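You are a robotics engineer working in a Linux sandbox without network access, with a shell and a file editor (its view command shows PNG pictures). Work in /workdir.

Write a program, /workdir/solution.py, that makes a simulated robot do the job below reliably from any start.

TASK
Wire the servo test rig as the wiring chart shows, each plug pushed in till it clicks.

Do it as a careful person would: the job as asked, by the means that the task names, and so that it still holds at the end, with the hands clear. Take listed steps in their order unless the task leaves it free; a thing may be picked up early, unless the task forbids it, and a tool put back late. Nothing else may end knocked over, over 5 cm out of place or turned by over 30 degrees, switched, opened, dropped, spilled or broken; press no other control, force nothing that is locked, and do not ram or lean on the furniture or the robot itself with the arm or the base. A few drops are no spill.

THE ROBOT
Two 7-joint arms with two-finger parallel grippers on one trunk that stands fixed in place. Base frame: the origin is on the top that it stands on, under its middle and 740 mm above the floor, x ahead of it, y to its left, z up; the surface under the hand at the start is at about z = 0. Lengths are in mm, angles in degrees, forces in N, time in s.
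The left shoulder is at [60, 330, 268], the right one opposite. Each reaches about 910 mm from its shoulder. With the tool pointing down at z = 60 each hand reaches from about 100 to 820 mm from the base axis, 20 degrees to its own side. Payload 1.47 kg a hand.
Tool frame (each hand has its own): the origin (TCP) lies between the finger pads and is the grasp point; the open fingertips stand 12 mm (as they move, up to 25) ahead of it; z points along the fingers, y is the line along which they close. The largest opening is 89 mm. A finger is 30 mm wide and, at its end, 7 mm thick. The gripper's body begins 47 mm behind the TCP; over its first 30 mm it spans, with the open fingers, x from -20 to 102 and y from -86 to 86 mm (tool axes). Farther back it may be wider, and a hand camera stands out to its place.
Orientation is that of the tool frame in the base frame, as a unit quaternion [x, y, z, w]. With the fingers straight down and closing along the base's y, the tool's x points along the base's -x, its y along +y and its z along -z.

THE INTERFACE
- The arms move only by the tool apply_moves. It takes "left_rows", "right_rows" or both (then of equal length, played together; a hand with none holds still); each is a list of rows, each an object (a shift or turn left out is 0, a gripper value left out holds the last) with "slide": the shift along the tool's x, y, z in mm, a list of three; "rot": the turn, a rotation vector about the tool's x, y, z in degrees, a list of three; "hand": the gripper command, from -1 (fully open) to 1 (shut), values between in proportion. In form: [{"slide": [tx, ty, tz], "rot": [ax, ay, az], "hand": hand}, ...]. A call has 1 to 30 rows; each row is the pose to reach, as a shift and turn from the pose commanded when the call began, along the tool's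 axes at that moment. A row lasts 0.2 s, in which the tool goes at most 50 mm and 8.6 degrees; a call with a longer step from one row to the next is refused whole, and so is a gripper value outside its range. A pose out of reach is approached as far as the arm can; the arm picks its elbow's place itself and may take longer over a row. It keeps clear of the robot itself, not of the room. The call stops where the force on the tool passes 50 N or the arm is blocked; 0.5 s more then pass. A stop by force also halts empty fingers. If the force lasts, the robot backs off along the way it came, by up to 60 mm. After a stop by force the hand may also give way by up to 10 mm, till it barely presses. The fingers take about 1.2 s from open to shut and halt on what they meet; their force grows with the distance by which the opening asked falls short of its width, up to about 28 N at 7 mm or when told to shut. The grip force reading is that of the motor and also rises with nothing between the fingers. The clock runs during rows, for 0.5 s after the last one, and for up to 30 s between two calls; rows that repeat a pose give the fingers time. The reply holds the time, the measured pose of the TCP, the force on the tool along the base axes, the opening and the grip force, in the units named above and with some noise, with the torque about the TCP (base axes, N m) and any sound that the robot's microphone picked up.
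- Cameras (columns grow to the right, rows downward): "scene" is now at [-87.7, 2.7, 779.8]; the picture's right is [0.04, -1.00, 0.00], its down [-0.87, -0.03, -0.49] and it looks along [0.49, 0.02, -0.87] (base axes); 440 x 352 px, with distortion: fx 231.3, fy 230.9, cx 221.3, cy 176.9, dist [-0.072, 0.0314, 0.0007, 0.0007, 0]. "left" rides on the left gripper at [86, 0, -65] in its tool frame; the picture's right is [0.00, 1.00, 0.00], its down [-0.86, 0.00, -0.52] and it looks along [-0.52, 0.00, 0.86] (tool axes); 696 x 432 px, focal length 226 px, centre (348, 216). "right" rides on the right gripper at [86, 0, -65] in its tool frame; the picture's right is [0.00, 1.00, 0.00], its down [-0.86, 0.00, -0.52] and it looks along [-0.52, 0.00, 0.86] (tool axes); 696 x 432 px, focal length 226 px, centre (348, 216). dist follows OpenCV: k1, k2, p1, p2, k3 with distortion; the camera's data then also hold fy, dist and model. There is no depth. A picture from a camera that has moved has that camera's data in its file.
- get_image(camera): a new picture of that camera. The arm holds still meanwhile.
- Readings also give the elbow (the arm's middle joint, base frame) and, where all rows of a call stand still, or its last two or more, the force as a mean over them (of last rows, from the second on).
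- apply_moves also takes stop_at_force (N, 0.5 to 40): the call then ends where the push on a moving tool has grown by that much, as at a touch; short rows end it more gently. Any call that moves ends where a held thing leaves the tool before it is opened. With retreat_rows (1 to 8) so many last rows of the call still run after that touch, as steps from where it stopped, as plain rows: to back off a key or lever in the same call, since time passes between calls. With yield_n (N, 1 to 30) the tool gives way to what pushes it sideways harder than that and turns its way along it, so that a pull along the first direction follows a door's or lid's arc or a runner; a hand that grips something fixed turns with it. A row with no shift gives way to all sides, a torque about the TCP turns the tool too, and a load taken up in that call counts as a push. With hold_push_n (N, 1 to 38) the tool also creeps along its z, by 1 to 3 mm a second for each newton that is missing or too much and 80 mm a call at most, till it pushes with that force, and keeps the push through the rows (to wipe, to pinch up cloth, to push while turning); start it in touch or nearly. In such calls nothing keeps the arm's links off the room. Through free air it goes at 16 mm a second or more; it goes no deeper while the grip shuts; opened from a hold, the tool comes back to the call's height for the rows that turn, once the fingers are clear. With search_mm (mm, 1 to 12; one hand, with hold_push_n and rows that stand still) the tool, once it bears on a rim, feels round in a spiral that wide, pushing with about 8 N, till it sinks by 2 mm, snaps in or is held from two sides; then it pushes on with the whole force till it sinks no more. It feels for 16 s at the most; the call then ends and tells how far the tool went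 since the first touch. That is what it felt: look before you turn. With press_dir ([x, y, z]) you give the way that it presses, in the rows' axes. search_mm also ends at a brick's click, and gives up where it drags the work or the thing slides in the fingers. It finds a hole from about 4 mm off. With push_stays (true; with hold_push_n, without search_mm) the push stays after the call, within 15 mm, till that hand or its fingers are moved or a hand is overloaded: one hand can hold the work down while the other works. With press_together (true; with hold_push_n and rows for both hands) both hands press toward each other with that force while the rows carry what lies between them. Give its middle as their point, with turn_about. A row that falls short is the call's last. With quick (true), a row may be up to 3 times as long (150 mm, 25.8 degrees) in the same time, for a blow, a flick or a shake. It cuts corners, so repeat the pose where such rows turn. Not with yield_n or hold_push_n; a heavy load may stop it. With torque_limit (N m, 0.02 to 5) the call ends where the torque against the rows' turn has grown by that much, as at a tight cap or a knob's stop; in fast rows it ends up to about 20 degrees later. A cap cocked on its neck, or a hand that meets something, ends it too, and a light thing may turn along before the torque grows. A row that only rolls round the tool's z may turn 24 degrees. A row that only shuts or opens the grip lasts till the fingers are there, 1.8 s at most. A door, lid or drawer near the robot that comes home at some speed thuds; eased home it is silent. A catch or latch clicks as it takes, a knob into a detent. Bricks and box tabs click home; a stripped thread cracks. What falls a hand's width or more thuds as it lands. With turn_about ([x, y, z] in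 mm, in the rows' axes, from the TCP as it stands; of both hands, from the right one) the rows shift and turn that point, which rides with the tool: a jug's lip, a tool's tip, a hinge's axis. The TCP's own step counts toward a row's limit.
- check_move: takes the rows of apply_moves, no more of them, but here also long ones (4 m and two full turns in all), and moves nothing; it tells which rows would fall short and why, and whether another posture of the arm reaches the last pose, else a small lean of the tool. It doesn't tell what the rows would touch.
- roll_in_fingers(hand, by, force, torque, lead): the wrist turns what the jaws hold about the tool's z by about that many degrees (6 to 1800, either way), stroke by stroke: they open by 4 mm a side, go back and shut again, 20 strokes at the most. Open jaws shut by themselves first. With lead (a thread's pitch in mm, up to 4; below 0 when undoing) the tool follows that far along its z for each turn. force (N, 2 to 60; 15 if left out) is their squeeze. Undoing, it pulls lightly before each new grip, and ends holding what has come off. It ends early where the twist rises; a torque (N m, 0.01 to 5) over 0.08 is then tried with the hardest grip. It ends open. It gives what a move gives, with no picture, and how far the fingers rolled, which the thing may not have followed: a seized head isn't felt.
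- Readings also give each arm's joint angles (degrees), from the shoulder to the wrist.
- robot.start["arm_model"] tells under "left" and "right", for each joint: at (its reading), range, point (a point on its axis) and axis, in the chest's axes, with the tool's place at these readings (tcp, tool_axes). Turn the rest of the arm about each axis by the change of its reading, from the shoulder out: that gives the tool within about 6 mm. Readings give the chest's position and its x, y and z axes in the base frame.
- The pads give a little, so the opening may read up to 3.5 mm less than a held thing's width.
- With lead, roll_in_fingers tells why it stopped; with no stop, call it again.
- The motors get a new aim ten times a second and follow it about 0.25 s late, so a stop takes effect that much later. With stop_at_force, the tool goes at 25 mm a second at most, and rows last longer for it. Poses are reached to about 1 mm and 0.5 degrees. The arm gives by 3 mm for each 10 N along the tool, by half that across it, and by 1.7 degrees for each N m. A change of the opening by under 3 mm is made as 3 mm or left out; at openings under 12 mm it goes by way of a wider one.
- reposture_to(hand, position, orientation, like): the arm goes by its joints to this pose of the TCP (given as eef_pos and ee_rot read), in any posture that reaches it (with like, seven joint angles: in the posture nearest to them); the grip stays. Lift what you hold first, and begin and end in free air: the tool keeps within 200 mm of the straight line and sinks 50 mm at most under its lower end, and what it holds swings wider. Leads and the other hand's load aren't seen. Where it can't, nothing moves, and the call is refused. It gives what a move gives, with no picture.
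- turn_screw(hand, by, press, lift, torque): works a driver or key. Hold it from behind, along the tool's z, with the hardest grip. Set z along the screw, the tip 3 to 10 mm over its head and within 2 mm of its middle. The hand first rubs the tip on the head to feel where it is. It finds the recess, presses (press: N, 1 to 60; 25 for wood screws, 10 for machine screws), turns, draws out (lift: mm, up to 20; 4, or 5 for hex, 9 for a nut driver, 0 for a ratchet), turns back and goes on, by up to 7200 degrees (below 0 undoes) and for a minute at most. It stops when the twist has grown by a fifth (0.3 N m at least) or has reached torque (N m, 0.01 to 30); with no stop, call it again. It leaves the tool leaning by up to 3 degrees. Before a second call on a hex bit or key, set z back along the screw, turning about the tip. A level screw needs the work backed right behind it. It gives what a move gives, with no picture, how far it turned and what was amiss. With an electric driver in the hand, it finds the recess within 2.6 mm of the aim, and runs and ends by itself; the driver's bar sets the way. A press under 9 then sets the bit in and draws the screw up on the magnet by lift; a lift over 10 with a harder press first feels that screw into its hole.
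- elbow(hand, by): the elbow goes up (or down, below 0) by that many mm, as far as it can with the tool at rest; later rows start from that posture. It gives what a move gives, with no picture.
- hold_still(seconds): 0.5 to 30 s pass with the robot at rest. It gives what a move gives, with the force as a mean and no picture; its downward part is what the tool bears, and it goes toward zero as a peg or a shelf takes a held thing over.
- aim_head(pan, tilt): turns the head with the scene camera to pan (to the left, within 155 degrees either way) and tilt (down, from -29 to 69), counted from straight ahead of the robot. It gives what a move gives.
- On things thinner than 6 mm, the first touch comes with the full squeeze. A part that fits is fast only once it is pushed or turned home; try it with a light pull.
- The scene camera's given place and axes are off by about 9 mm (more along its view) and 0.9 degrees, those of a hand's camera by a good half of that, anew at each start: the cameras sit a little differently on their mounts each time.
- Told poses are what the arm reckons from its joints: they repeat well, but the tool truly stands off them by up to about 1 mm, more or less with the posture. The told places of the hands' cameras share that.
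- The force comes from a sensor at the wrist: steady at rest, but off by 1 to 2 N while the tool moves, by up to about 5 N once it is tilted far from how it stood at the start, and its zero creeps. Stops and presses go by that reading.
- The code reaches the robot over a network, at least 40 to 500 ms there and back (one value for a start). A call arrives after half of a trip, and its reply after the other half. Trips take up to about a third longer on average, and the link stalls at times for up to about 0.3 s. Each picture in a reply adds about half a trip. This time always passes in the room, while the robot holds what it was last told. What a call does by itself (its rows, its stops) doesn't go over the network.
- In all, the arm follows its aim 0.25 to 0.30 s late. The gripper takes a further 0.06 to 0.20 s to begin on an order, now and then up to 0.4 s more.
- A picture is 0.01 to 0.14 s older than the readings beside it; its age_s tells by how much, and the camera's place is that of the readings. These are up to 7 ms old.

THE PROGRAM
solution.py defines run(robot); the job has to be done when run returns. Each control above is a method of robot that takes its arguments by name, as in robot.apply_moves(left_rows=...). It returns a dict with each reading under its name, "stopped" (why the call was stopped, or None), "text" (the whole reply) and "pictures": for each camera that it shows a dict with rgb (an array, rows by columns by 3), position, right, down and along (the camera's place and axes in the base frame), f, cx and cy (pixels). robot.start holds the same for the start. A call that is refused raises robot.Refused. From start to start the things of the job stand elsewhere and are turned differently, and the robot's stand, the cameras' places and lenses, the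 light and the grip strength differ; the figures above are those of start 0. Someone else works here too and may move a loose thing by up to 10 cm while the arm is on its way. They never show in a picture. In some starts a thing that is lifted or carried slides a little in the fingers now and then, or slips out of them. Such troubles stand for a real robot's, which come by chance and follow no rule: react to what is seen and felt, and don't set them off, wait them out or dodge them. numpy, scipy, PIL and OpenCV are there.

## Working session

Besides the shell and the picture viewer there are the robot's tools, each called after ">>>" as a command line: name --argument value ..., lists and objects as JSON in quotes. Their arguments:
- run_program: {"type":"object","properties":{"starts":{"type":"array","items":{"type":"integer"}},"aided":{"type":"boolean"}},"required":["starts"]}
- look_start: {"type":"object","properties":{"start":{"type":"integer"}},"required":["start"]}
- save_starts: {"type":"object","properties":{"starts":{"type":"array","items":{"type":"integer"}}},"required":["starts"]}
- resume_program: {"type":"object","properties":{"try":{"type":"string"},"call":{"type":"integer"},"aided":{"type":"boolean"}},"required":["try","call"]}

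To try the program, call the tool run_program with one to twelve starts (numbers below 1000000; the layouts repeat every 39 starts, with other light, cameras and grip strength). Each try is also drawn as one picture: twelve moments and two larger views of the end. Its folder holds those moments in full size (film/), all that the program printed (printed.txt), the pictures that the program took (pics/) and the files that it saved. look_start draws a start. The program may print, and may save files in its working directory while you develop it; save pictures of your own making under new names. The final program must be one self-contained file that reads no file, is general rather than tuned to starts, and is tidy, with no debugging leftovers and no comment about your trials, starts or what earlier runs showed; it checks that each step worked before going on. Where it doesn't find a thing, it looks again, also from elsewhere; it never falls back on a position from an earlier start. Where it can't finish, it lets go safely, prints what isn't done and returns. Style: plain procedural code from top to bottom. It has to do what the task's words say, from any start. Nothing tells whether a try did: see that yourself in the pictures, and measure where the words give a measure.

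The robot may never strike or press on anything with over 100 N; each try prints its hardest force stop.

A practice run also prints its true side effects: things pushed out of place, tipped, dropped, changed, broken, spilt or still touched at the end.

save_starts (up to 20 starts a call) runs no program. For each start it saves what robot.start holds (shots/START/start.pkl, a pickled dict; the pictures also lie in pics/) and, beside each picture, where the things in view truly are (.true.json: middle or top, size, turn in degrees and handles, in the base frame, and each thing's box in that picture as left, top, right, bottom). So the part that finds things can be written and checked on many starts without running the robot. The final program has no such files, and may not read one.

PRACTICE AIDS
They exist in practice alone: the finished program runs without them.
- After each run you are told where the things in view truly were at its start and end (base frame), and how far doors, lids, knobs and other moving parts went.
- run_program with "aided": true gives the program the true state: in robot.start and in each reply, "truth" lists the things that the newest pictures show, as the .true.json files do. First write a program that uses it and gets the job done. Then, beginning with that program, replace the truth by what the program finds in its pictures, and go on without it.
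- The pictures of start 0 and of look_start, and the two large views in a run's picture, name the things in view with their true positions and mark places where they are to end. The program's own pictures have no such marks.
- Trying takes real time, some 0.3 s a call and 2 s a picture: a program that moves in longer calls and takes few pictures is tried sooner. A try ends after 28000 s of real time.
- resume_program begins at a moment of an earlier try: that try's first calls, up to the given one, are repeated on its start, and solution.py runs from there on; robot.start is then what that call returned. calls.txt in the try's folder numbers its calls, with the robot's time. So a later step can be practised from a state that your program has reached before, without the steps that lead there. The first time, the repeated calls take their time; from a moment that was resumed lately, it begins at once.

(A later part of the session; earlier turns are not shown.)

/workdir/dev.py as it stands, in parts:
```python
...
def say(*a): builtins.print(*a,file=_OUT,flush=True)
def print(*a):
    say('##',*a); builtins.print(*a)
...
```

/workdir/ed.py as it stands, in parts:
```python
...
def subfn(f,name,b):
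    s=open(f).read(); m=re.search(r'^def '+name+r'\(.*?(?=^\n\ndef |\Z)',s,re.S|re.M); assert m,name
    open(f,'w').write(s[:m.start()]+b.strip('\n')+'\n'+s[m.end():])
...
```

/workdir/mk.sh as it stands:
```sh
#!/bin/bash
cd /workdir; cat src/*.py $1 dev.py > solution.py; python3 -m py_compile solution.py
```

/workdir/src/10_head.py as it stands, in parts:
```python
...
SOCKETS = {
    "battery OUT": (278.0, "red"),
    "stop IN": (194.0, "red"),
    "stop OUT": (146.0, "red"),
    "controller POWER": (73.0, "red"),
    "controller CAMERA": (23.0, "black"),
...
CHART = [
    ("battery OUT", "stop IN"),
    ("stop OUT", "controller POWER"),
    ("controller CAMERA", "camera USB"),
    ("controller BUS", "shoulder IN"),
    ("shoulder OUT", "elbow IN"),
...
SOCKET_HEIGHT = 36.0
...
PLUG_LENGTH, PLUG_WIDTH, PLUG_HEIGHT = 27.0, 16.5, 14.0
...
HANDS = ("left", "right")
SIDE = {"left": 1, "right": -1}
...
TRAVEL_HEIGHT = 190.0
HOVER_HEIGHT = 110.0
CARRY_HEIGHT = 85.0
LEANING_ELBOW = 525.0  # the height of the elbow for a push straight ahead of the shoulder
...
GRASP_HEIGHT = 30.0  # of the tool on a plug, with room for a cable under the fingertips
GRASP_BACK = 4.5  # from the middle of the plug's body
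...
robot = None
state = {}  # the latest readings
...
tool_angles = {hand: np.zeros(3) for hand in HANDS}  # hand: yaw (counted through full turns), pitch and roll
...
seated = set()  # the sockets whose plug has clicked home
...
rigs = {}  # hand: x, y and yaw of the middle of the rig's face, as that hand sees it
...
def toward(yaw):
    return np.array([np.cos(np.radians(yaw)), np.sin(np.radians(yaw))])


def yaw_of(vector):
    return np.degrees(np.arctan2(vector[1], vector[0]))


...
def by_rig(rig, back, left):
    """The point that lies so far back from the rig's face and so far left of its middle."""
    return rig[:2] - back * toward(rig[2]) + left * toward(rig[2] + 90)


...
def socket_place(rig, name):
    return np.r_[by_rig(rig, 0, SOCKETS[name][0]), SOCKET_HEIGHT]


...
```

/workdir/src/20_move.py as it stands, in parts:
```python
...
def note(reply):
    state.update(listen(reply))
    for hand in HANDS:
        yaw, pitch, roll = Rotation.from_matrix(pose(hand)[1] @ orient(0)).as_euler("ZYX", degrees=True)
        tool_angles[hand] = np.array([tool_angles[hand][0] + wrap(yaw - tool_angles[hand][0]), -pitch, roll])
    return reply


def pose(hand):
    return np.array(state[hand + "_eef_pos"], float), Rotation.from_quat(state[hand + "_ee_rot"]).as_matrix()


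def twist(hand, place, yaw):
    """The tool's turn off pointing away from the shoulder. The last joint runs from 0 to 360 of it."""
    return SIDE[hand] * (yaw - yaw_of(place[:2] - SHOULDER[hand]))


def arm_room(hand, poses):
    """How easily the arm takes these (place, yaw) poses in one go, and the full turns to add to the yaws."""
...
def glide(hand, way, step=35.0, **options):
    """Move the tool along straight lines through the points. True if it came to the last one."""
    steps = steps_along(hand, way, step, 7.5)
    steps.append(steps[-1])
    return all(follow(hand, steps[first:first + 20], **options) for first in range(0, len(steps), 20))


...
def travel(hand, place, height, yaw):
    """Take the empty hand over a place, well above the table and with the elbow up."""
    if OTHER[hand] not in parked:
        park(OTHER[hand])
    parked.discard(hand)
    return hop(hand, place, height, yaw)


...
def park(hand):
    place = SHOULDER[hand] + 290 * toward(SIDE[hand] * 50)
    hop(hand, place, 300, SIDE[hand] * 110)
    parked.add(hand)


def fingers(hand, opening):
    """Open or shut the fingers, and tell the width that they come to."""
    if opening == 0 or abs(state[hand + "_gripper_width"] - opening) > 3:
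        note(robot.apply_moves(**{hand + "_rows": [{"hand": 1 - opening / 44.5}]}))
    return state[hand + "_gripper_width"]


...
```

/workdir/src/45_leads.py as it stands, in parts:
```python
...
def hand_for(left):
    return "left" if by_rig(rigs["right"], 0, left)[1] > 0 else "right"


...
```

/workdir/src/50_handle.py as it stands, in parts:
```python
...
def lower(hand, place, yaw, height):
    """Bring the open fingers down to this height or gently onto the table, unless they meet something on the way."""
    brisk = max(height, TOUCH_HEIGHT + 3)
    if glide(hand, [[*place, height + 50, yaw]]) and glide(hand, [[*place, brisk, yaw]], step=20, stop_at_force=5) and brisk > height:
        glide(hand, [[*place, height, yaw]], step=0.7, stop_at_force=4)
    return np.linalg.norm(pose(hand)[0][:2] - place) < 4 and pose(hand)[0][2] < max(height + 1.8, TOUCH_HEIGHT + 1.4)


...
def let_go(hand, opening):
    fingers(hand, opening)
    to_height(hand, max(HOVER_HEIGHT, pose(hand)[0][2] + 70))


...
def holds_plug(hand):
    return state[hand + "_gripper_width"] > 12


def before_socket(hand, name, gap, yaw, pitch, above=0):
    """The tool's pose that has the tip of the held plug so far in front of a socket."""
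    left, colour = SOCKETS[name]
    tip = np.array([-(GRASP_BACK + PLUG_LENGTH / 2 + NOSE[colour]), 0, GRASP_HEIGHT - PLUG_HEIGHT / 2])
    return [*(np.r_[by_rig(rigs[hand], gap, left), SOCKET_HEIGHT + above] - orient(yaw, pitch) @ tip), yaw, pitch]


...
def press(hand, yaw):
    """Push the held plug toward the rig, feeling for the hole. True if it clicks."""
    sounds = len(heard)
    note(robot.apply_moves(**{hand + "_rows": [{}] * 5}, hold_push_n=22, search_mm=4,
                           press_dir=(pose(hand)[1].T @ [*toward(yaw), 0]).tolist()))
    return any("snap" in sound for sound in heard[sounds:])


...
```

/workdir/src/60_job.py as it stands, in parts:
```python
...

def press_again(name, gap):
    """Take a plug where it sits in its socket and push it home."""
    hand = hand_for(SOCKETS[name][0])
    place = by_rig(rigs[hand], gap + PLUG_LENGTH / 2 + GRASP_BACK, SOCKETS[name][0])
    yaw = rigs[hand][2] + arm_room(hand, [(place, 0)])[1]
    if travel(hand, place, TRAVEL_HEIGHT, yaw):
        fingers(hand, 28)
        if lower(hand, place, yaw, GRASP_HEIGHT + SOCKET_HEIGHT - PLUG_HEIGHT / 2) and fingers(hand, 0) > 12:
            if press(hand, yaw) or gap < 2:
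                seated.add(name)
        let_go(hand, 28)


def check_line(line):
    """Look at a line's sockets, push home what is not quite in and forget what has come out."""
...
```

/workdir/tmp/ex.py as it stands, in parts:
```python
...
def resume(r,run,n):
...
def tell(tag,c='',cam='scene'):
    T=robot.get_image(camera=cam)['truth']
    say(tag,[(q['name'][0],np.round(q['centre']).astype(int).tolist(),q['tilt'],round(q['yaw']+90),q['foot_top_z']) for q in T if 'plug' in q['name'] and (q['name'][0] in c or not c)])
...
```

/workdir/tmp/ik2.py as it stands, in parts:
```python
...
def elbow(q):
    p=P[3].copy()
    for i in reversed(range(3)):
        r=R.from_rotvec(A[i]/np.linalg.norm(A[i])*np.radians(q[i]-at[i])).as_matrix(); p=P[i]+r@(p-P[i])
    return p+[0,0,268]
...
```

View /workdir/tmp/v8.png

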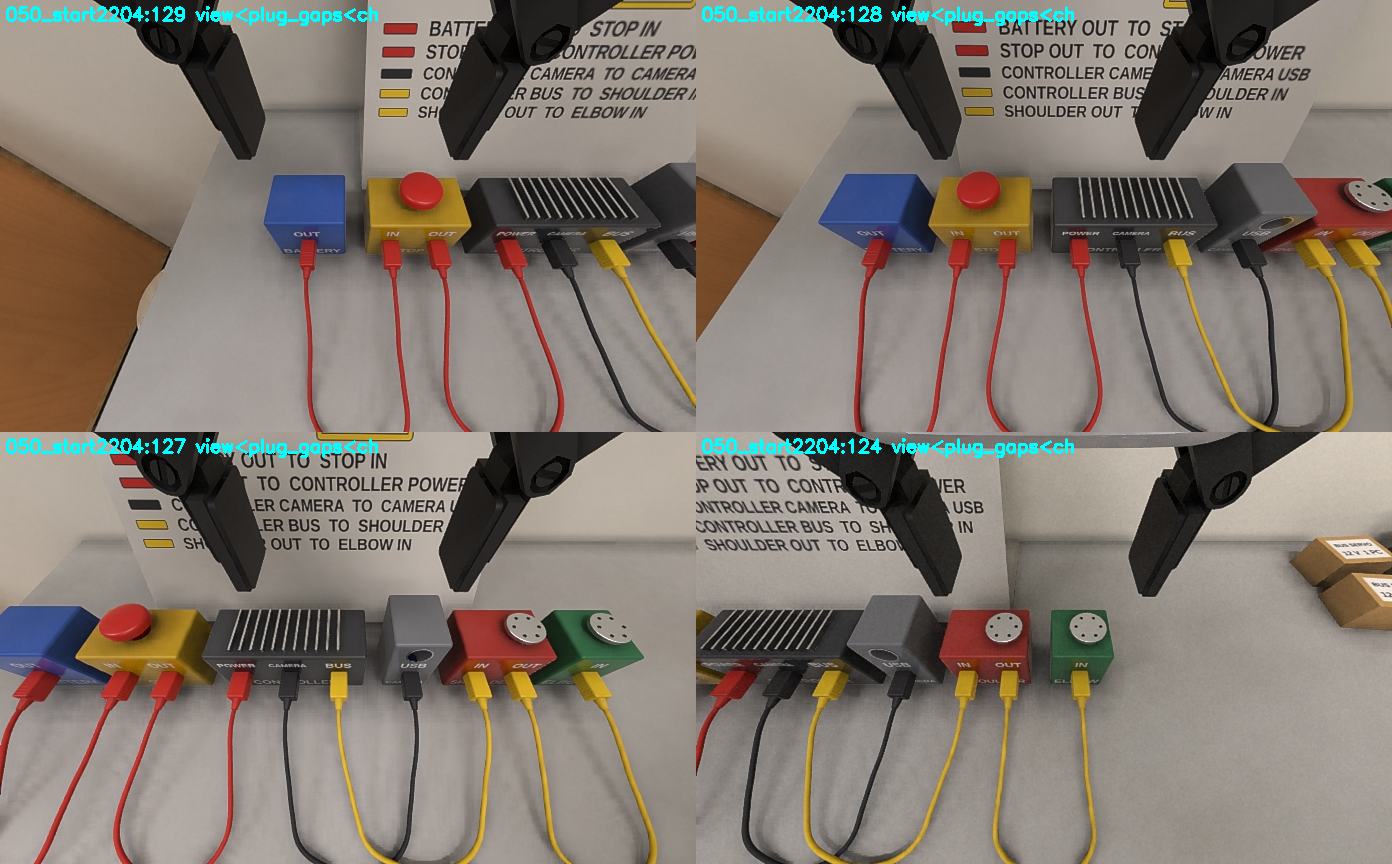

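```bash
cd /workdir; cat exr.py; echo ------; cat ex12.py; echo ------; cat ex9.py; echo -----; grep -n -E 'push_in|press' runs/050_start2204/log.txt | cut -c1-260 | head -30; sed -n '1,6p' runs/050_start2204/calls.txt; grep -l roll_over runs/*/log.txt | head; grep -l press_again runs/*/log.txt | head
```

```text
_job=run
def rerun(r,name,seats=()):
    global calibrate
    resume(r,name,0); seated.update(n for l in seats if not isinstance(l,str) for n in CHART[l]); seated.update(n for n in seats if isinstance(n,str))
    calibrate=lambda h:None
    _job(r)
def resume(r,run,n):
    "restore the program's state as it was at call n of a run"
    global robot
    import pickle
    robot=r; note(r.start)
    L=pickle.load(open(f'/workdir/runs/{run}/log.pkl','rb'))
    rigs.update(L[-1]['rigs'])
    for l in L:
        if l['mount'] is not None: mounts[l['cam']]=l['mount']
    for h in HANDS:
        p=pose(h)[0]
        if abs(p[1])>500 and p[2]>280: parked.add(h)
        t=twist(h,p,tool_angles[h][0]); j=state[h+'_joint angles'][6]+180
        tool_angles[h][0]+=SIDE[h]*360*round((j-t)/360)
def tell(tag,c='',cam='scene'):
    T=robot.get_image(camera=cam)['truth']
    say(tag,[(q['name'][0],np.round(q['centre']).astype(int).tolist(),q['tilt'],round(q['yaw']+90),q['foot_top_z']) for q in T if 'plug' in q['name'] and (q['name'][0] in c or not c)])
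def rel(tag,h,c,n=1):
  for k in range(n):
    T=robot.get_image(camera='scene')['truth']; p=pose(h)[0]
    say(tag,np.round(p).astype(int),[(np.round(q['centre']-p*[1,1,0]).astype(int).tolist(),q['tilt'],round(q['yaw']+90)) for q in T if 'plug' in q['name'] and q['name'][0]==c and np.linalg.norm(q['centre'][:2]-p[:2])<200])
def tops(tag):
    T=robot.get_image(camera='scene')['truth']
    say(tag,[(q['name'][0],np.round(q['centre'][:2]).astype(int).tolist(),int(q['top_z'])) for q in T if 'lead' in q['name'] and q['centre'][1]>-200],[(q['name'][0],int(q['centre'][2])) for q in T if 'plug' in q['name'] and q['centre'][2]>9])
------
def run(r):
    import os
    resume(r,'041_start1159',0)
    todo=open('/workdir/tmp/todo.txt').read().split(); open('/workdir/tmp/todo.txt','w').write(' '.join(todo[1:]))
    depth=float(todo[0]); hand='right'; yaw=tool_angles[hand][0]
    p=pose(hand)[0]
    glide(hand, [[*p[:2], 22.5, yaw]], step=0.7, stop_at_force=4)
    p=pose(hand)[0]
    if depth: note(robot.apply_moves(right_rows=[{'slide':[0,0,depth]}]*3))
    F=state['right_wrist_force']; M=state['right_moment']; z=pose(hand)[0][2]; ang=tool_angles[hand].round(1)
    w=[fingers(hand,0)]
    glide(hand,[[*p[:2],280,yaw]],step=8); w.append(state['right_gripper_width'])
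    for k in range(8):
        note(robot.hold_still(seconds=8)); w.append(state['right_gripper_width'])
        if w[-1]<1: break
    say('RES',depth,np.round(p,1),z,ang,F,M,w)
    builtins_print('RES',depth,np.round(p,1),z,ang,F,M,w)
import builtins as _b; builtins_print=_b.print
------
def run(r): rerun(r,'030_start1023')
-----
267:316 follow<glide<push_in<plug_in l 391.0 328.1 62.6 yaw 0 pitch 5.0 F -0.2 0.2 -0.2 w 13.9 27.8 j 79 -83 -127 t 558.4 ELBOW [58.2, 601.1, 389.9] 
268:318 look<push_in<plug_in<first_end PIC 72 left
269:319 follow<glide<push_in<plug_in l 408.4 327.9 56.6 yaw 0 pitch 4.9 F -0.3 0.1 -0.4 w 13.9 27.8 j 83 -86 -127 t 561.3 ELBOW [78.0, 599.9, 390.8] 
270:320 press<push_in<plug_in<first_end l 426.0 328.0 57.1 yaw 0 F -1.4 0.7 0.3 w 13.9 28.1 j 90 -88 -129 t 565.5 ELBOW [114.1, 592.2, 398.2] ['[9.7, -0.1, 2.3]', 'heard: snap', 'sank']
289:339 follow<glide<push_in<plug_in l 392.2 244.5 63.4 yaw 0 pitch 4.7 F -0.3 0.3 0.0 w 17.2 28.5 j -62 84 153 t 602.3  
290:341 look<push_in<plug_in<second_end PIC 75 left
291:342 follow<glide<push_in<plug_in l 408.4 244.2 55.6 yaw 0 pitch 5.0 F 0.0 0.3 -0.2 w 17.2 28.2 j -68 89 151 t 605.2  
292:343 press<push_in<plug_in<second_end l 425.1 244.2 59.3 yaw 0 F -0.8 -0.3 -0.5 w 17.2 28.2 j -78 93 154 t 609.6  ['[10.5, -0.1, 3.0]', 'heard: snap', 'sank']
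331:387 follow<glide<push_in<plug_in l 391.9 195.8 62.2 yaw 0 pitch 5.0 F 0.1 0.2 -0.3 w 16.8 28.0 j 35 -13 -152 t 694.5  
332:389 look<push_in<plug_in<first_end PIC 84 left
333:390 follow<glide<push_in<plug_in l 408.0 196.3 56.1 yaw 0 pitch 5.0 F 0.0 0.3 -0.2 w 16.8 27.6 j 35 -14 -154 t 697.4  
334:391 press<push_in<plug_in<first_end l 424.8 196.1 59.5 yaw 0 pitch -1.8 F -1.2 0.1 0.3 w 16.8 28.1 j 33 -13 -161 t 704.6  ['[10.3, -0.1, 3.3]', 'heard: snap', 'sank']
351:408 follow<glide<push_in<plug_in l 392.7 123.5 62.9 yaw 0 pitch 4.8 F 0.2 0.1 -0.2 w 16.8 28.4 j 128 -98 -124 t 732.5  
352:410 look<push_in<plug_in<second_end PIC 87 left
353:411 follow<glide<push_in<plug_in l 408.3 123.2 56.0 yaw 0 pitch 5.3 F 0.0 0.1 -0.2 w 16.8 28.2 j 138 -109 -122 t 735.6  
354:412 press<push_in<plug_in<second_end l 425.7 122.3 59.5 yaw 0 pitch -1.0 F -1.6 0.2 0.9 w 16.8 28.2 j 142 -112 -124 t 745.0  ['[10.7, -0.8, 3.1]', 'heard: snap', 'sank']
394:457 follow<glide<push_in<plug_in l 393.0 72.9 62.2 yaw 0 pitch 5.2 F 0.0 0.3 -0.2 w 16.8 27.7 j 38 0 -136 t 827.6  
395:459 look<push_in<plug_in<first_end PIC 96 left
396:460 follow<glide<push_in<plug_in l 409.3 73.5 56.6 yaw 0 pitch 5.0 F -0.1 0.3 -0.3 w 16.8 28.2 j 37 0 -138 t 830.5  
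397:461 press<push_in<plug_in<first_end l 425.1 73.4 58.7 yaw 0 pitch -0.7 F -1.4 0.2 0.3 w 16.8 28.2 j 33 2 -145 t 835.6  ['[8.7, 0.0, 2.6]', 'heard: snap', 'sank']
416:480 follow<glide<push_in<plug_in r 392.7 -50.9 62.8 yaw 0 pitch 5.2 F 0.9 0.2 -0.1 w 17.2 28.4 j 46 -5 -134 t 869.1  
417:482 look<push_in<plug_in<second_end PIC 99 right
418:483 follow<glide<push_in<plug_in r 409.4 -50.9 56.0 yaw 0 pitch 5.0 F 0.7 0.2 0.0 w 17.2 28.3 j 45 -5 -136 t 872.0  
419:484 press<push_in<plug_in<second_end r 423.9 -51.3 58.9 yaw 1 pitch -1.1 F -0.6 0.1 0.4 w 17.2 28.2 j 40 -3 -146 t 878.8  ['[8.9, -0.7, 3.0]', 'heard: snap', 'sank']
461:531 follow<glide<push_in<plug_in r 389.4 22.0 62.3 yaw 0 pitch 4.9 F 0.9 0.1 -0.2 w 16.8 27.9 j 83 -34 -140 t 967.0  
462:533 look<push_in<plug_in<first_end PIC 108 right
463:534 follow<glide<push_in<plug_in r 404.9 23.5 55.9 yaw 0 pitch 5.3 F 0.8 0.2 -0.2 w 16.8 28.5 j 80 -33 -142 t 969.9  
464:535 press<push_in<plug_in<first_end r 424.6 22.5 58.4 yaw 0 F 0.0 -0.1 -0.9 w 17.2 28.3 j 72 -29 -150 t 974.7  ['[12.6, -0.7, 2.8]', 'heard: snap', 'sank']
481:552 follow<glide<push_in<plug_in r 389.4 -117.6 62.1 yaw 0 pitch 4.6 F 0.8 0.2 0.0 w 17.2 27.6 j 40 -6 -142 t 1003.0  
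482:554 look<push_in<plug_in<second_end PIC 111 right
1 2.3 s reposture_to
2 4.0 s reposture_to
3 5.5 s reposture_to
4 6.7 s hold_still
5 6.8 s get_image
6 8.9 s apply_moves
runs/034_start1053/log.txt
```

```bash
cd /workdir; grep -n -E 'push_in' runs/050_start2204/log.txt | grep follow | cut -c1-170 | awk 'NR%2==0'; grep -E ' (735.6|872.0|969.9) s' runs/050_start2204/calls.txt
cat > ex13.py <<'E'
def run(r):
    resume(r,'050_start2204',0)
    hand=min(HANDS,key=lambda h:pose(h)[0][2]); p=pose(hand)[0]
    name=min(SOCKETS,key=lambda n:abs(socket_place(rigs[hand],n)[1]-p[1]))
    line=[i for i,l in enumerate(CHART) if name in l][0]
    seated.update(n for l in CHART[:line] for n in l)
    if p[1]<100 and name=='camera USB' or name=='controller POWER': seated.add([n for n in CHART[line] if n!=name][0])
    glide(hand,[[*(p+[11.5,0,0]),*tool_angles[hand]]],step=0.7,stop_at_force=4)
    let_go(hand,28)
    tell('half in')
    check_line(line)
    tell('after')
    say(sorted(seated))
    check_line(line)
    builtins.print(name,sorted(seated))
E
cat exr.py ex13.py > tmp/ex.py; ./mk.sh tmp/ex.py
```

```text
269:319 follow<glide<push_in<plug_in l 408.4 327.9 56.6 yaw 0 pitch 4.9 F -0.3 0.1 -0.4 w 13.9 27.8 j 83 -86 -127 t 561.3 ELBOW [78.0, 599.9, 390.8] 
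291:342 follow<glide<push_in<plug_in l 408.4 244.2 55.6 yaw 0 pitch 5.0 F 0.0 0.3 -0.2 w 17.2 28.2 j -68 89 151 t 605.2  
333:390 follow<glide<push_in<plug_in l 408.0 196.3 56.1 yaw 0 pitch 5.0 F 0.0 0.3 -0.2 w 16.8 27.6 j 35 -14 -154 t 697.4  
353:411 follow<glide<push_in<plug_in l 408.3 123.2 56.0 yaw 0 pitch 5.3 F 0.0 0.1 -0.2 w 16.8 28.2 j 138 -109 -122 t 735.6  
396:460 follow<glide<push_in<plug_in l 409.3 73.5 56.6 yaw 0 pitch 5.0 F -0.1 0.3 -0.3 w 16.8 28.2 j 37 0 -138 t 830.5  
418:483 follow<glide<push_in<plug_in r 409.4 -50.9 56.0 yaw 0 pitch 5.0 F 0.7 0.2 0.0 w 17.2 28.3 j 45 -5 -136 t 872.0  
463:534 follow<glide<push_in<plug_in r 404.9 23.5 55.9 yaw 0 pitch 5.3 F 0.8 0.2 -0.2 w 16.8 28.5 j 80 -33 -142 t 969.9  
483:555 follow<glide<push_in<plug_in r 404.3 -118.2 56.2 yaw 0 pitch 5.0 F 1.0 0.3 -0.1 w 17.2 27.9 j 39 -6 -143 t 1006.0  
525:603 follow<glide<push_in<plug_in r 405.5 -162.0 56.0 yaw 0 pitch 5.2 F 0.9 0.2 -0.2 w 16.8 28.2 j 128 -103 -141 t 1089.9  
546:625 follow<glide<push_in<plug_in r 404.9 -234.4 55.6 yaw 0 pitch 5.0 F 1.0 0.4 -0.2 w 17.2 28.0 j 17 -1 -160 t 1127.8  
411 735.6 s apply_moves
483 872.0 s apply_moves
534 969.9 s apply_moves
```

>>> resume_program --try "050_start2204" --call 411 --aided true

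```text
start 2204: the program ran to its end; ended at 754 s after 15 calls; force stops 0; side effects: none; picture: runs/051_start2204/film.png
truly, at the start (base frame, mm): power lead middle [297.0, 76.0, 5.0]; power plug middle [400.0, 101.0, 7.0], turned -99.0 degrees; power plug middle [387.0, 22.0, 7.0], turned -99.0 degrees; bus lead middle [264.0, 169.0, 3.0]; bus plug middle [357.0, 225.0, 7.0], turned -82.0 degrees; bus plug middle [370.0, 146.0, 7.0], turned -80.0 degrees; camera lead middle [277.0, -264.0, 3.0]; camera plug middle [340.0, -178.0, 7.0], turned -59.0 degrees; camera plug middle [382.0, -247.0, 7.0], turned -59.0 degrees; power lead middle [170.0, 207.0, 4.0]; power plug middle [253.0, 275.0, 7.0], turned -73.0 degrees; power plug middle [276.0, 199.0, 8.0], turned -73.0 degrees; bus lead middle [176.0, 53.0, 3.0]; bus plug middle [285.0, 49.0, 7.0], turned -114.0 degrees; bus plug middle [253.0, -24.0, 7.0], turned -114.0 degrees; wiring chart middle [632.0, 58.0, 133.0], turned -90.0 degrees
truly, at the end (base frame, mm): power lead middle [326.0, 164.0, 12.0]; power plug middle [428.0, 196.0, 37.0], turned -90.0 degrees; power plug middle [418.0, 133.0, 7.0], turned -84.0 degrees; bus lead middle [298.0, -432.0, 3.0]; bus plug middle [402.0, -394.0, 7.0], turned -97.0 degrees; bus plug middle [393.0, -497.0, 7.0], turned -100.0 degrees; camera lead middle [277.0, -264.0, 3.0]; camera plug middle [340.0, -178.0, 7.0], turned -59.0 degrees; camera plug middle [382.0, -247.0, 7.0], turned -59.0 degrees; power lead middle [331.0, 283.0, 23.0]; power plug middle [429.0, 328.0, 36.0], turned -71.0 degrees; power plug middle [429.0, 244.0, 36.0], turned -90.0 degrees; bus lead middle [301.0, -569.0, 3.0]; bus plug middle [402.0, -538.0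, 7.0], turned -101.0 degrees; bus plug middle [400.0, -621.0, 7.0], turned -94.0 degrees; wiring chart middle [632.0, 58.0, 133.0], turned -90.0 degrees
controller POWER ['battery OUT', 'stop IN', 'stop OUT']
```

```bash
cd /workdir; cut -c1-220 runs/051_start2204/log.txt
cat > ex13.py <<'E'
def run(r):
    resume(r,'050_start2204',0)
    hand=min(HANDS,key=lambda h:pose(h)[0][2]); p=pose(hand)[0]
    name=min(SOCKETS,key=lambda n:abs(socket_place(rigs[hand],n)[1]-p[1]))
    line=[i for i,l in enumerate(CHART) if name in l][0]
    let_go(hand,28)
    for l in reversed(range(5)):
        check_line(l)
    say(sorted(seated))
    for l in range(5):
        check_line(l)
    for h in HANDS: park(h)
    builtins.print(name,sorted(seated))
E
cat exr.py ex13.py > tmp/ex.py; ./mk.sh tmp/ex.py
```

```text
1 follow<glide l 413.9 123.4 56.6 yaw 0 pitch 5.3 F -0.5 0.4 0.4 w 16.8 27.8 j 139 -111 -122 t 738.5  ['stopped in row 11 (left hand): the force on the tool changed by as much as was asked']
2 fingers<let_go l 413.9 123.4 56.6 yaw 0 pitch 5.3 F 0.0 0.1 -0.1 w 28.1 0.0 j 139 -111 -122 t 739.8  
3 follow<glide<to_height<let_go l 413.7 122.5 126.0 yaw 0 pitch 5.0 F 0.0 0.4 -0.2 w 28.1 0.0 j 105 -73 -128 t 741.1  
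4 tell PIC 0 scene
half in [('p', [428, 196, 37], 88, 0, [29.0, 44.0]), ('p', [418, 133, 7], 90, 6, [0.0, 14.0]), ('b', [402, -394, 7], 90, -7, [0.0, 14.0]), ('b', [393, -497, 7], 90, -10, [0.0, 14.0]), ('c', [340, -178, 7], 90, 31, [0.0, 
5 follow<glide<to_height<hop l 413.7 123.3 190.8 yaw 0 pitch 5.0 F 0.1 0.2 -0.2 w 28.1 0.0 j 97 -61 -126 t 742.6  
6 reposture<hop<travel<view l 433.2 160.2 189.7 yaw 0 F 0.1 0.3 -0.1 w 28.1 0.1 j 25 0 -155 t 744.9  
7 follow<glide<hop<travel l 431.9 159.2 190.7 yaw 0 F 0.1 0.2 0.0 w 28.1 0.0 j 25 0 -155 t 746.2  
8 fingers<view<plug_gaps<check_line l 431.9 159.2 190.6 yaw 0 F 0.2 0.2 -0.1 w 88.8 0.1 j 25 0 -155 t 748.1  
10 look<view<plug_gaps<check_line PIC 1 left
gaps {'stop OUT': np.float64(1.0), 'controller POWER': None}
11 tell PIC 2 scene
after [('p', [428, 196, 37], 88, 0, [29.0, 44.0]), ('p', [418, 133, 7], 90, 6, [0.0, 14.0]), ('b', [402, -394, 7], 90, -7, [0.0, 14.0]), ('b', [393, -497, 7], 90, -10, [0.0, 14.0]), ('c', [340, -178, 7], 90, 31, [0.0, 14
['battery OUT', 'stop IN', 'stop OUT']
12 reposture<hop<travel<view l 433.0 160.1 190.6 yaw 0 F 0.2 0.1 -0.2 w 88.8 0.1 j 25 0 -155 t 750.8  
13 follow<glide<hop<travel l 432.8 159.3 189.4 yaw 0 F 0.3 0.1 -0.1 w 88.8 0.1 j 25 0 -155 t 752.1  
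15 look<view<plug_gaps<check_line PIC 3 left
gaps {'stop OUT': np.float64(1.5), 'controller POWER': None}
```

>>> resume_program --try "050_start2204" --call 626

```text
start 2204: the program ran to its end; ended at 1492 s after 158 calls; force stops 1, the hardest at 56 N; side effects: none; picture: runs/052_start2204/film.png
truly, at the start (base frame, mm): power lead middle [297.0, 76.0, 5.0]; power plug middle [400.0, 101.0, 7.0], turned -99.0 degrees; power plug middle [387.0, 22.0, 7.0], turned -99.0 degrees; bus lead middle [264.0, 169.0, 3.0]; bus plug middle [357.0, 225.0, 7.0], turned -82.0 degrees; bus plug middle [370.0, 146.0, 7.0], turned -80.0 degrees; camera lead middle [277.0, -264.0, 3.0]; camera plug middle [340.0, -178.0, 7.0], turned -59.0 degrees; camera plug middle [382.0, -247.0, 7.0], turned -59.0 degrees; power lead middle [170.0, 207.0, 4.0]; power plug middle [253.0, 275.0, 7.0], turned -73.0 degrees; power plug middle [276.0, 199.0, 8.0], turned -73.0 degrees; bus lead middle [176.0, 53.0, 3.0]; bus plug middle [285.0, 49.0, 7.0], turned -114.0 degrees; bus plug middle [253.0, -24.0, 7.0], turned -114.0 degrees; wiring chart middle [632.0, 58.0, 133.0], turned -90.0 degrees
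truly, at the end (base frame, mm): power lead middle [331.0, 160.0, 24.0]; power plug middle [428.0, 196.0, 37.0], turned -90.0 degrees; power plug middle [428.0, 123.0, 37.0], turned -90.0 degrees; bus lead middle [334.0, -47.0, 22.0]; bus plug middle [430.0, 23.0, 37.0], turned -90.0 degrees; bus plug middle [430.0, -118.0, 37.0], turned -90.0 degrees; camera lead middle [333.0, 11.0, 20.0]; camera plug middle [428.0, 73.0, 37.0], turned -90.0 degrees; camera plug middle [428.0, -51.0, 37.0], turned -90.0 degrees; power lead middle [331.0, 282.0, 24.0]; power plug middle [428.0, 328.0, 35.0], turned 168.0 degrees; power plug middle [428.0, 244.0, 37.0], turned -90.0 degrees; bus lead middle [332.0, -198.0, 20.0]; bus plug middle [430.0, -162.0, 37.0], turned -90.0 degrees; bus plug middle [430.0, -235.0, 37.0], turned -90.0 degrees; spare wheel middle [360.0, -720.0, 13.0], turned 40.0 degrees
elbow IN ['battery OUT', 'camera USB', 'controller BUS', 'controller CAMERA', 'controller POWER', 'elbow IN', 'shoulder IN', 'shoulder OUT', 'stop IN', 'stop OUT']
```

```bash
cd /workdir; grep -E 'gaps|^[0-9]+ press|stopped' runs/052_start2204/log.txt | grep -v -E 'PIC|<view' | cut -c1-330
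```

```text
gaps {'shoulder OUT': np.float64(0.5), 'elbow IN': np.float64(1.0)}
15 press<press_again<check_line r 424.3 -162.0 60.3 yaw 0 pitch -2.9 F -0.6 -1.1 0.3 w 16.8 27.8 j 23 1 -158 t 1161.3  ['[0.9, 0.0, 1.2]', 'sank']
24 press<press_again<check_line r 425.3 -235.6 61.0 yaw 0 pitch -3.8 F -0.2 0.1 0.0 w 16.8 28.1 j 22 -9 -170 t 1187.5  ['[1.2, -0.3, 1.5]', 'sank']
gaps {'controller BUS': np.float64(-0.5), 'shoulder IN': np.float64(0.5)}
40 press<press_again<check_line l 426.5 22.8 60.8 yaw 0 pitch -4.1 F -1.1 0.1 0.1 w 16.8 27.9 j 29 10 -139 t 1225.8  ['[1.2, -0.2, 1.4]', 'sank']
52 press<press_again<check_line r 425.9 -118.5 60.3 yaw 0 pitch -4.4 F -0.4 -0.2 0.3 w 16.8 27.4 j 26 3 -154 t 1263.0  ['[1.4, -0.5, 1.8]', 'sank']
gaps {'controller CAMERA': np.float64(0.5), 'camera USB': np.float64(0.5)}
68 press<press_again<check_line l 426.0 73.0 61.3 yaw 0 pitch -4.7 F -1.5 -0.2 0.5 w 16.8 27.8 j 25 9 -146 t 1301.4  ['[1.6, -0.2, 1.7]', 'sank']
79 press<press_again<check_line r 425.9 -51.2 61.3 yaw 0 pitch -4.8 F 0.0 0.5 0.5 w 16.8 28.0 j 32 4 -146 t 1335.5  ['[1.8, -0.3, 1.9]', 'sank']
gaps {'stop OUT': np.float64(1.0), 'controller POWER': np.float64(1.0)}
97 press<press_again<check_line l 424.8 196.3 60.5 yaw 0 pitch -4.2 F -1.0 -0.3 0.1 w 16.8 27.3 j 20 -1 -163 t 1374.1  ['[1.1, -0.1, 1.5]', 'sank']
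105 press<press_again<check_line l 425.5 123.1 60.6 yaw 0 pitch -4.4 F -1.3 -0.2 0.4 w 17.2 28.4 j 22 7 -152 t 1399.2  ['[1.3, -0.1, 1.6]', 'sank']
gaps {'battery OUT': np.float64(-0.5), 'stop IN': np.float64(1.0)}
120 press<press_again<check_line l 426.8 328.3 57.8 yaw 0 pitch -1.3 F -2.6 1.0 2.3 w 13.9 28.1 j 95 -96 -175 t 1424.5  ['left hand out of reach, approached as far as the arm can: row 5 (row 5: joint 7 at its end (1 is at the shoulder); short by 0.0 mm and 0.0 degrees)', '[1.9, 0.2, -1.4]', 'stopped in row 5 (left hand): the for
129 press<press_again<check_line l 424.9 244.2 60.6 yaw 0 pitch -4.2 F -1.3 0.2 0.4 w 16.8 27.4 j 24 -11 -169 t 1450.5  ['[1.2, 0.0, 1.6]', 'sank']
gaps {'battery OUT': np.float64(-1.0), 'stop IN': np.float64(1.0)}
gaps {'stop OUT': np.float64(1.5), 'controller POWER': np.float64(1.0)}
gaps {'controller CAMERA': np.float64(1.0), 'camera USB': np.float64(1.0)}
gaps {'controller BUS': np.float64(0.5), 'shoulder IN': np.float64(1.0)}
gaps {'shoulder OUT': np.float64(1.0), 'elbow IN': np.float64(1.0)}
```

```bash
cd /workdir; cp -r src tmp/src_050; python3 - <<'E'
exec(open('ed.py').read())
subfn(D,'carry','''def line_up(hand, way, position, yaw):
    """Go along a way to a position from which to push toward the rig. True if the tool came there.

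    Where the last joint would be near its end, turning too far and back leans the elbow to the side that frees
    that joint. Lowered on that side, the elbow stays calm during the push.
    """
    turned = twist(hand, position, yaw)
    extra = SIDE[hand] * np.clip(turned - np.clip(turned, 25, 335), -20, min(20, 398 - turned))
    if not glide(hand, [*way, [*position, yaw + extra], [*position, yaw]], step=25):
        return False
    if not 15 < turned < 345 and state[hand + "_elbow"][2] > LEANING_ELBOW + 10:
        note(robot.elbow(hand=hand, by=LEANING_ELBOW - state[hand + "_elbow"][2]))
        say('elbow', round(turned), round(extra), state[hand + "_elbow"])
    return True


def carry(hand, name, yaw):
    """Lift the held plug and take it over the other leads to the front of a socket. True if it is still held."""
    place, held_yaw = pose(hand)[0][:2], tool_angles[hand][0]
    front = np.array(before_socket(hand, name, 28, yaw, 0)[:2])
    inward = place + min(20, np.linalg.norm(front - place)) * toward(yaw_of(front - place))
    way = [[*place, 45, held_yaw], [*inward, CARRY_HEIGHT, held_yaw],
           [min(inward[0], front[0]), inward[1], CARRY_HEIGHT, held_yaw]]
    return line_up(hand, way, np.r_[front, CARRY_HEIGHT], yaw) and holds_plug(hand)
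''')
subfn(J,'press_again','''def press_again(name, gap):
    """Take a plug where it sits in its socket and push it home."""
    hand = hand_for(SOCKETS[name][0])
    place = by_rig(rigs[hand], gap + PLUG_LENGTH / 2 + GRASP_BACK, SOCKETS[name][0])
    yaw = rigs[hand][2] + arm_room(hand, [(place, 0)])[1]
    if travel(hand, place, TRAVEL_HEIGHT, yaw) and line_up(hand, [], np.r_[place, HOVER_HEIGHT + 20], yaw):
        fingers(hand, 28)
        if lower(hand, place, yaw, GRASP_HEIGHT + SOCKET_HEIGHT - PLUG_HEIGHT / 2) and fingers(hand, 0) > 12:
            if press(hand, yaw) or gap < 2:
                seated.add(name)
        let_go(hand, 28)
''')
E
cat ed.py; awk 'length>120 && !/say\(/ {print FILENAME": "FNR": "length}' src/*.py; grep -n -A22 'def line_up' src/50_handle.py | head -40; cat exr.py ex13.py | sed 's/for l in reversed(range(5)):/seated.update(n for l in CHART[1:] for n in l)\n    seated.discard("elbow IN")\n    for l in (4,0):/' > tmp/ex.py; ./mk.sh tmp/ex.py
```

```text
import re
def sub(f,a,b):
    s=open(f).read(); assert s.count(a)==1,(f,a,s.count(a)); open(f,'w').write(s.replace(a,b))
def subfn(f,name,b):
    s=open(f).read(); m=re.search(r'^def '+name+r'\(.*?(?=^\n\ndef |\Z)',s,re.S|re.M); assert m,name
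    open(f,'w').write(s[:m.start()]+b.strip('\n')+'\n'+s[m.end():])
H,M,R,C,P,L,D,J=['/workdir/src/'+n+'.py' for n in ('10_head','20_move','30_rig','35_cal','40_map','45_leads','50_handle','60_job')]
src/20_move.py: 34: 139
src/20_move.py: 122: 134
src/20_move.py: 125: 122
src/45_leads.py: 16: 121
src/45_leads.py: 17: 126
src/45_leads.py: 52: 126
src/45_leads.py: 53: 146
src/45_leads.py: 60: 125
src/45_leads.py: 89: 137
src/45_leads.py: 146: 121
src/45_leads.py: 165: 124
src/45_leads.py: 167: 124
src/45_leads.py: 216: 121
src/45_leads.py: 225: 133
src/45_leads.py: 234: 123
src/50_handle.py: 29: 134
src/50_handle.py: 43: 125
src/50_handle.py: 48: 123
src/50_handle.py: 68: 145
src/50_handle.py: 79: 147
src/50_handle.py: 83: 137
src/50_handle.py: 84: 133
src/50_handle.py: 89: 121
src/50_handle.py: 111: 121
src/50_handle.py: 117: 128
src/50_handle.py: 118: 125
src/50_handle.py: 122: 121
src/50_handle.py: 146: 122
src/50_handle.py: 166: 121
src/50_handle.py: 183: 128
src/50_handle.py: 282: 125
src/50_handle.py: 286: 146
219:def line_up(hand, way, position, yaw):
220-    """Go along a way to a position from which to push toward the rig. True if the tool came there.
221-
222-    Where the last joint would be near its end, turning too far and back leans the elbow to the side that frees
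223-    that joint. Lowered on that side, the elbow stays calm during the push.
224-    """
225-    turned = twist(hand, position, yaw)
226-    extra = SIDE[hand] * np.clip(turned - np.clip(turned, 25, 335), -20, min(20, 398 - turned))
227-    if not glide(hand, [*way, [*position, yaw + extra], [*position, yaw]], step=25):
228-        return False
229-    if not 15 < turned < 345 and state[hand + "_elbow"][2] > LEANING_ELBOW + 10:
230-        note(robot.elbow(hand=hand, by=LEANING_ELBOW - state[hand + "_elbow"][2]))
231-        say('elbow', round(turned), round(extra), state[hand + "_elbow"])
232-    return True
233-
234-
235-def carry(hand, name, yaw):
236-    """Lift the held plug and take it over the other leads to the front of a socket. True if it is still held."""
237-    place, held_yaw = pose(hand)[0][:2], tool_angles[hand][0]
238-    front = np.array(before_socket(hand, name, 28, yaw, 0)[:2])
239-    inward = place + min(20, np.linalg.norm(front - place)) * toward(yaw_of(front - place))
240-    way = [[*place, 45, held_yaw], [*inward, CARRY_HEIGHT, held_yaw],
241-           [min(inward[0], front[0]), inward[1], CARRY_HEIGHT, held_yaw]]
```

>>> resume_program --try "050_start2204" --call 626

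```text
start 2204: the program ran to its end; ended at 1288 s after 76 calls; force stops 0; side effects: none; picture: runs/053_start2204/film.png
truly, at the start (base frame, mm): power lead middle [297.0, 76.0, 5.0]; power plug middle [400.0, 101.0, 7.0], turned -99.0 degrees; power plug middle [387.0, 22.0, 7.0], turned -99.0 degrees; bus lead middle [264.0, 169.0, 3.0]; bus plug middle [357.0, 225.0, 7.0], turned -82.0 degrees; bus plug middle [370.0, 146.0, 7.0], turned -80.0 degrees; camera lead middle [277.0, -264.0, 3.0]; camera plug middle [340.0, -178.0, 7.0], turned -59.0 degrees; camera plug middle [382.0, -247.0, 7.0], turned -59.0 degrees; power lead middle [170.0, 207.0, 4.0]; power plug middle [253.0, 275.0, 7.0], turned -73.0 degrees; power plug middle [276.0, 199.0, 8.0], turned -73.0 degrees; bus lead middle [176.0, 53.0, 3.0]; bus plug middle [285.0, 49.0, 7.0], turned -114.0 degrees; bus plug middle [253.0, -24.0, 7.0], turned -114.0 degrees; wiring chart middle [632.0, 58.0, 133.0], turned -90.0 degrees
truly, at the end (base frame, mm): power lead middle [332.0, 159.0, 21.0]; power plug middle [428.0, 196.0, 37.0], turned -90.0 degrees; power plug middle [429.0, 123.0, 36.0], turned -90.0 degrees; bus lead middle [334.0, -47.0, 21.0]; bus plug middle [430.0, 23.0, 36.0], turned -90.0 degrees; bus plug middle [430.0, -118.0, 36.0], turned -90.0 degrees; camera lead middle [333.0, 11.0, 18.0]; camera plug middle [428.0, 73.0, 36.0], turned -90.0 degrees; camera plug middle [428.0, -51.0, 36.0], turned -90.0 degrees; power lead middle [331.0, 282.0, 25.0]; power plug middle [428.0, 328.0, 37.0], turned -49.0 degrees; power plug middle [428.0, 244.0, 37.0], turned -90.0 degrees; bus lead middle [332.0, -199.0, 19.0]; bus plug middle [430.0, -162.0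, 36.0], turned -90.0 degrees; bus plug middle [430.0, -235.0, 37.0], turned -90.0 degrees; spare wheel middle [360.0, -720.0, 13.0], turned 40.0 degrees
elbow IN ['battery OUT', 'camera USB', 'controller BUS', 'controller CAMERA', 'controller POWER', 'elbow IN', 'shoulder IN', 'shoulder OUT', 'stop IN', 'stop OUT']
```

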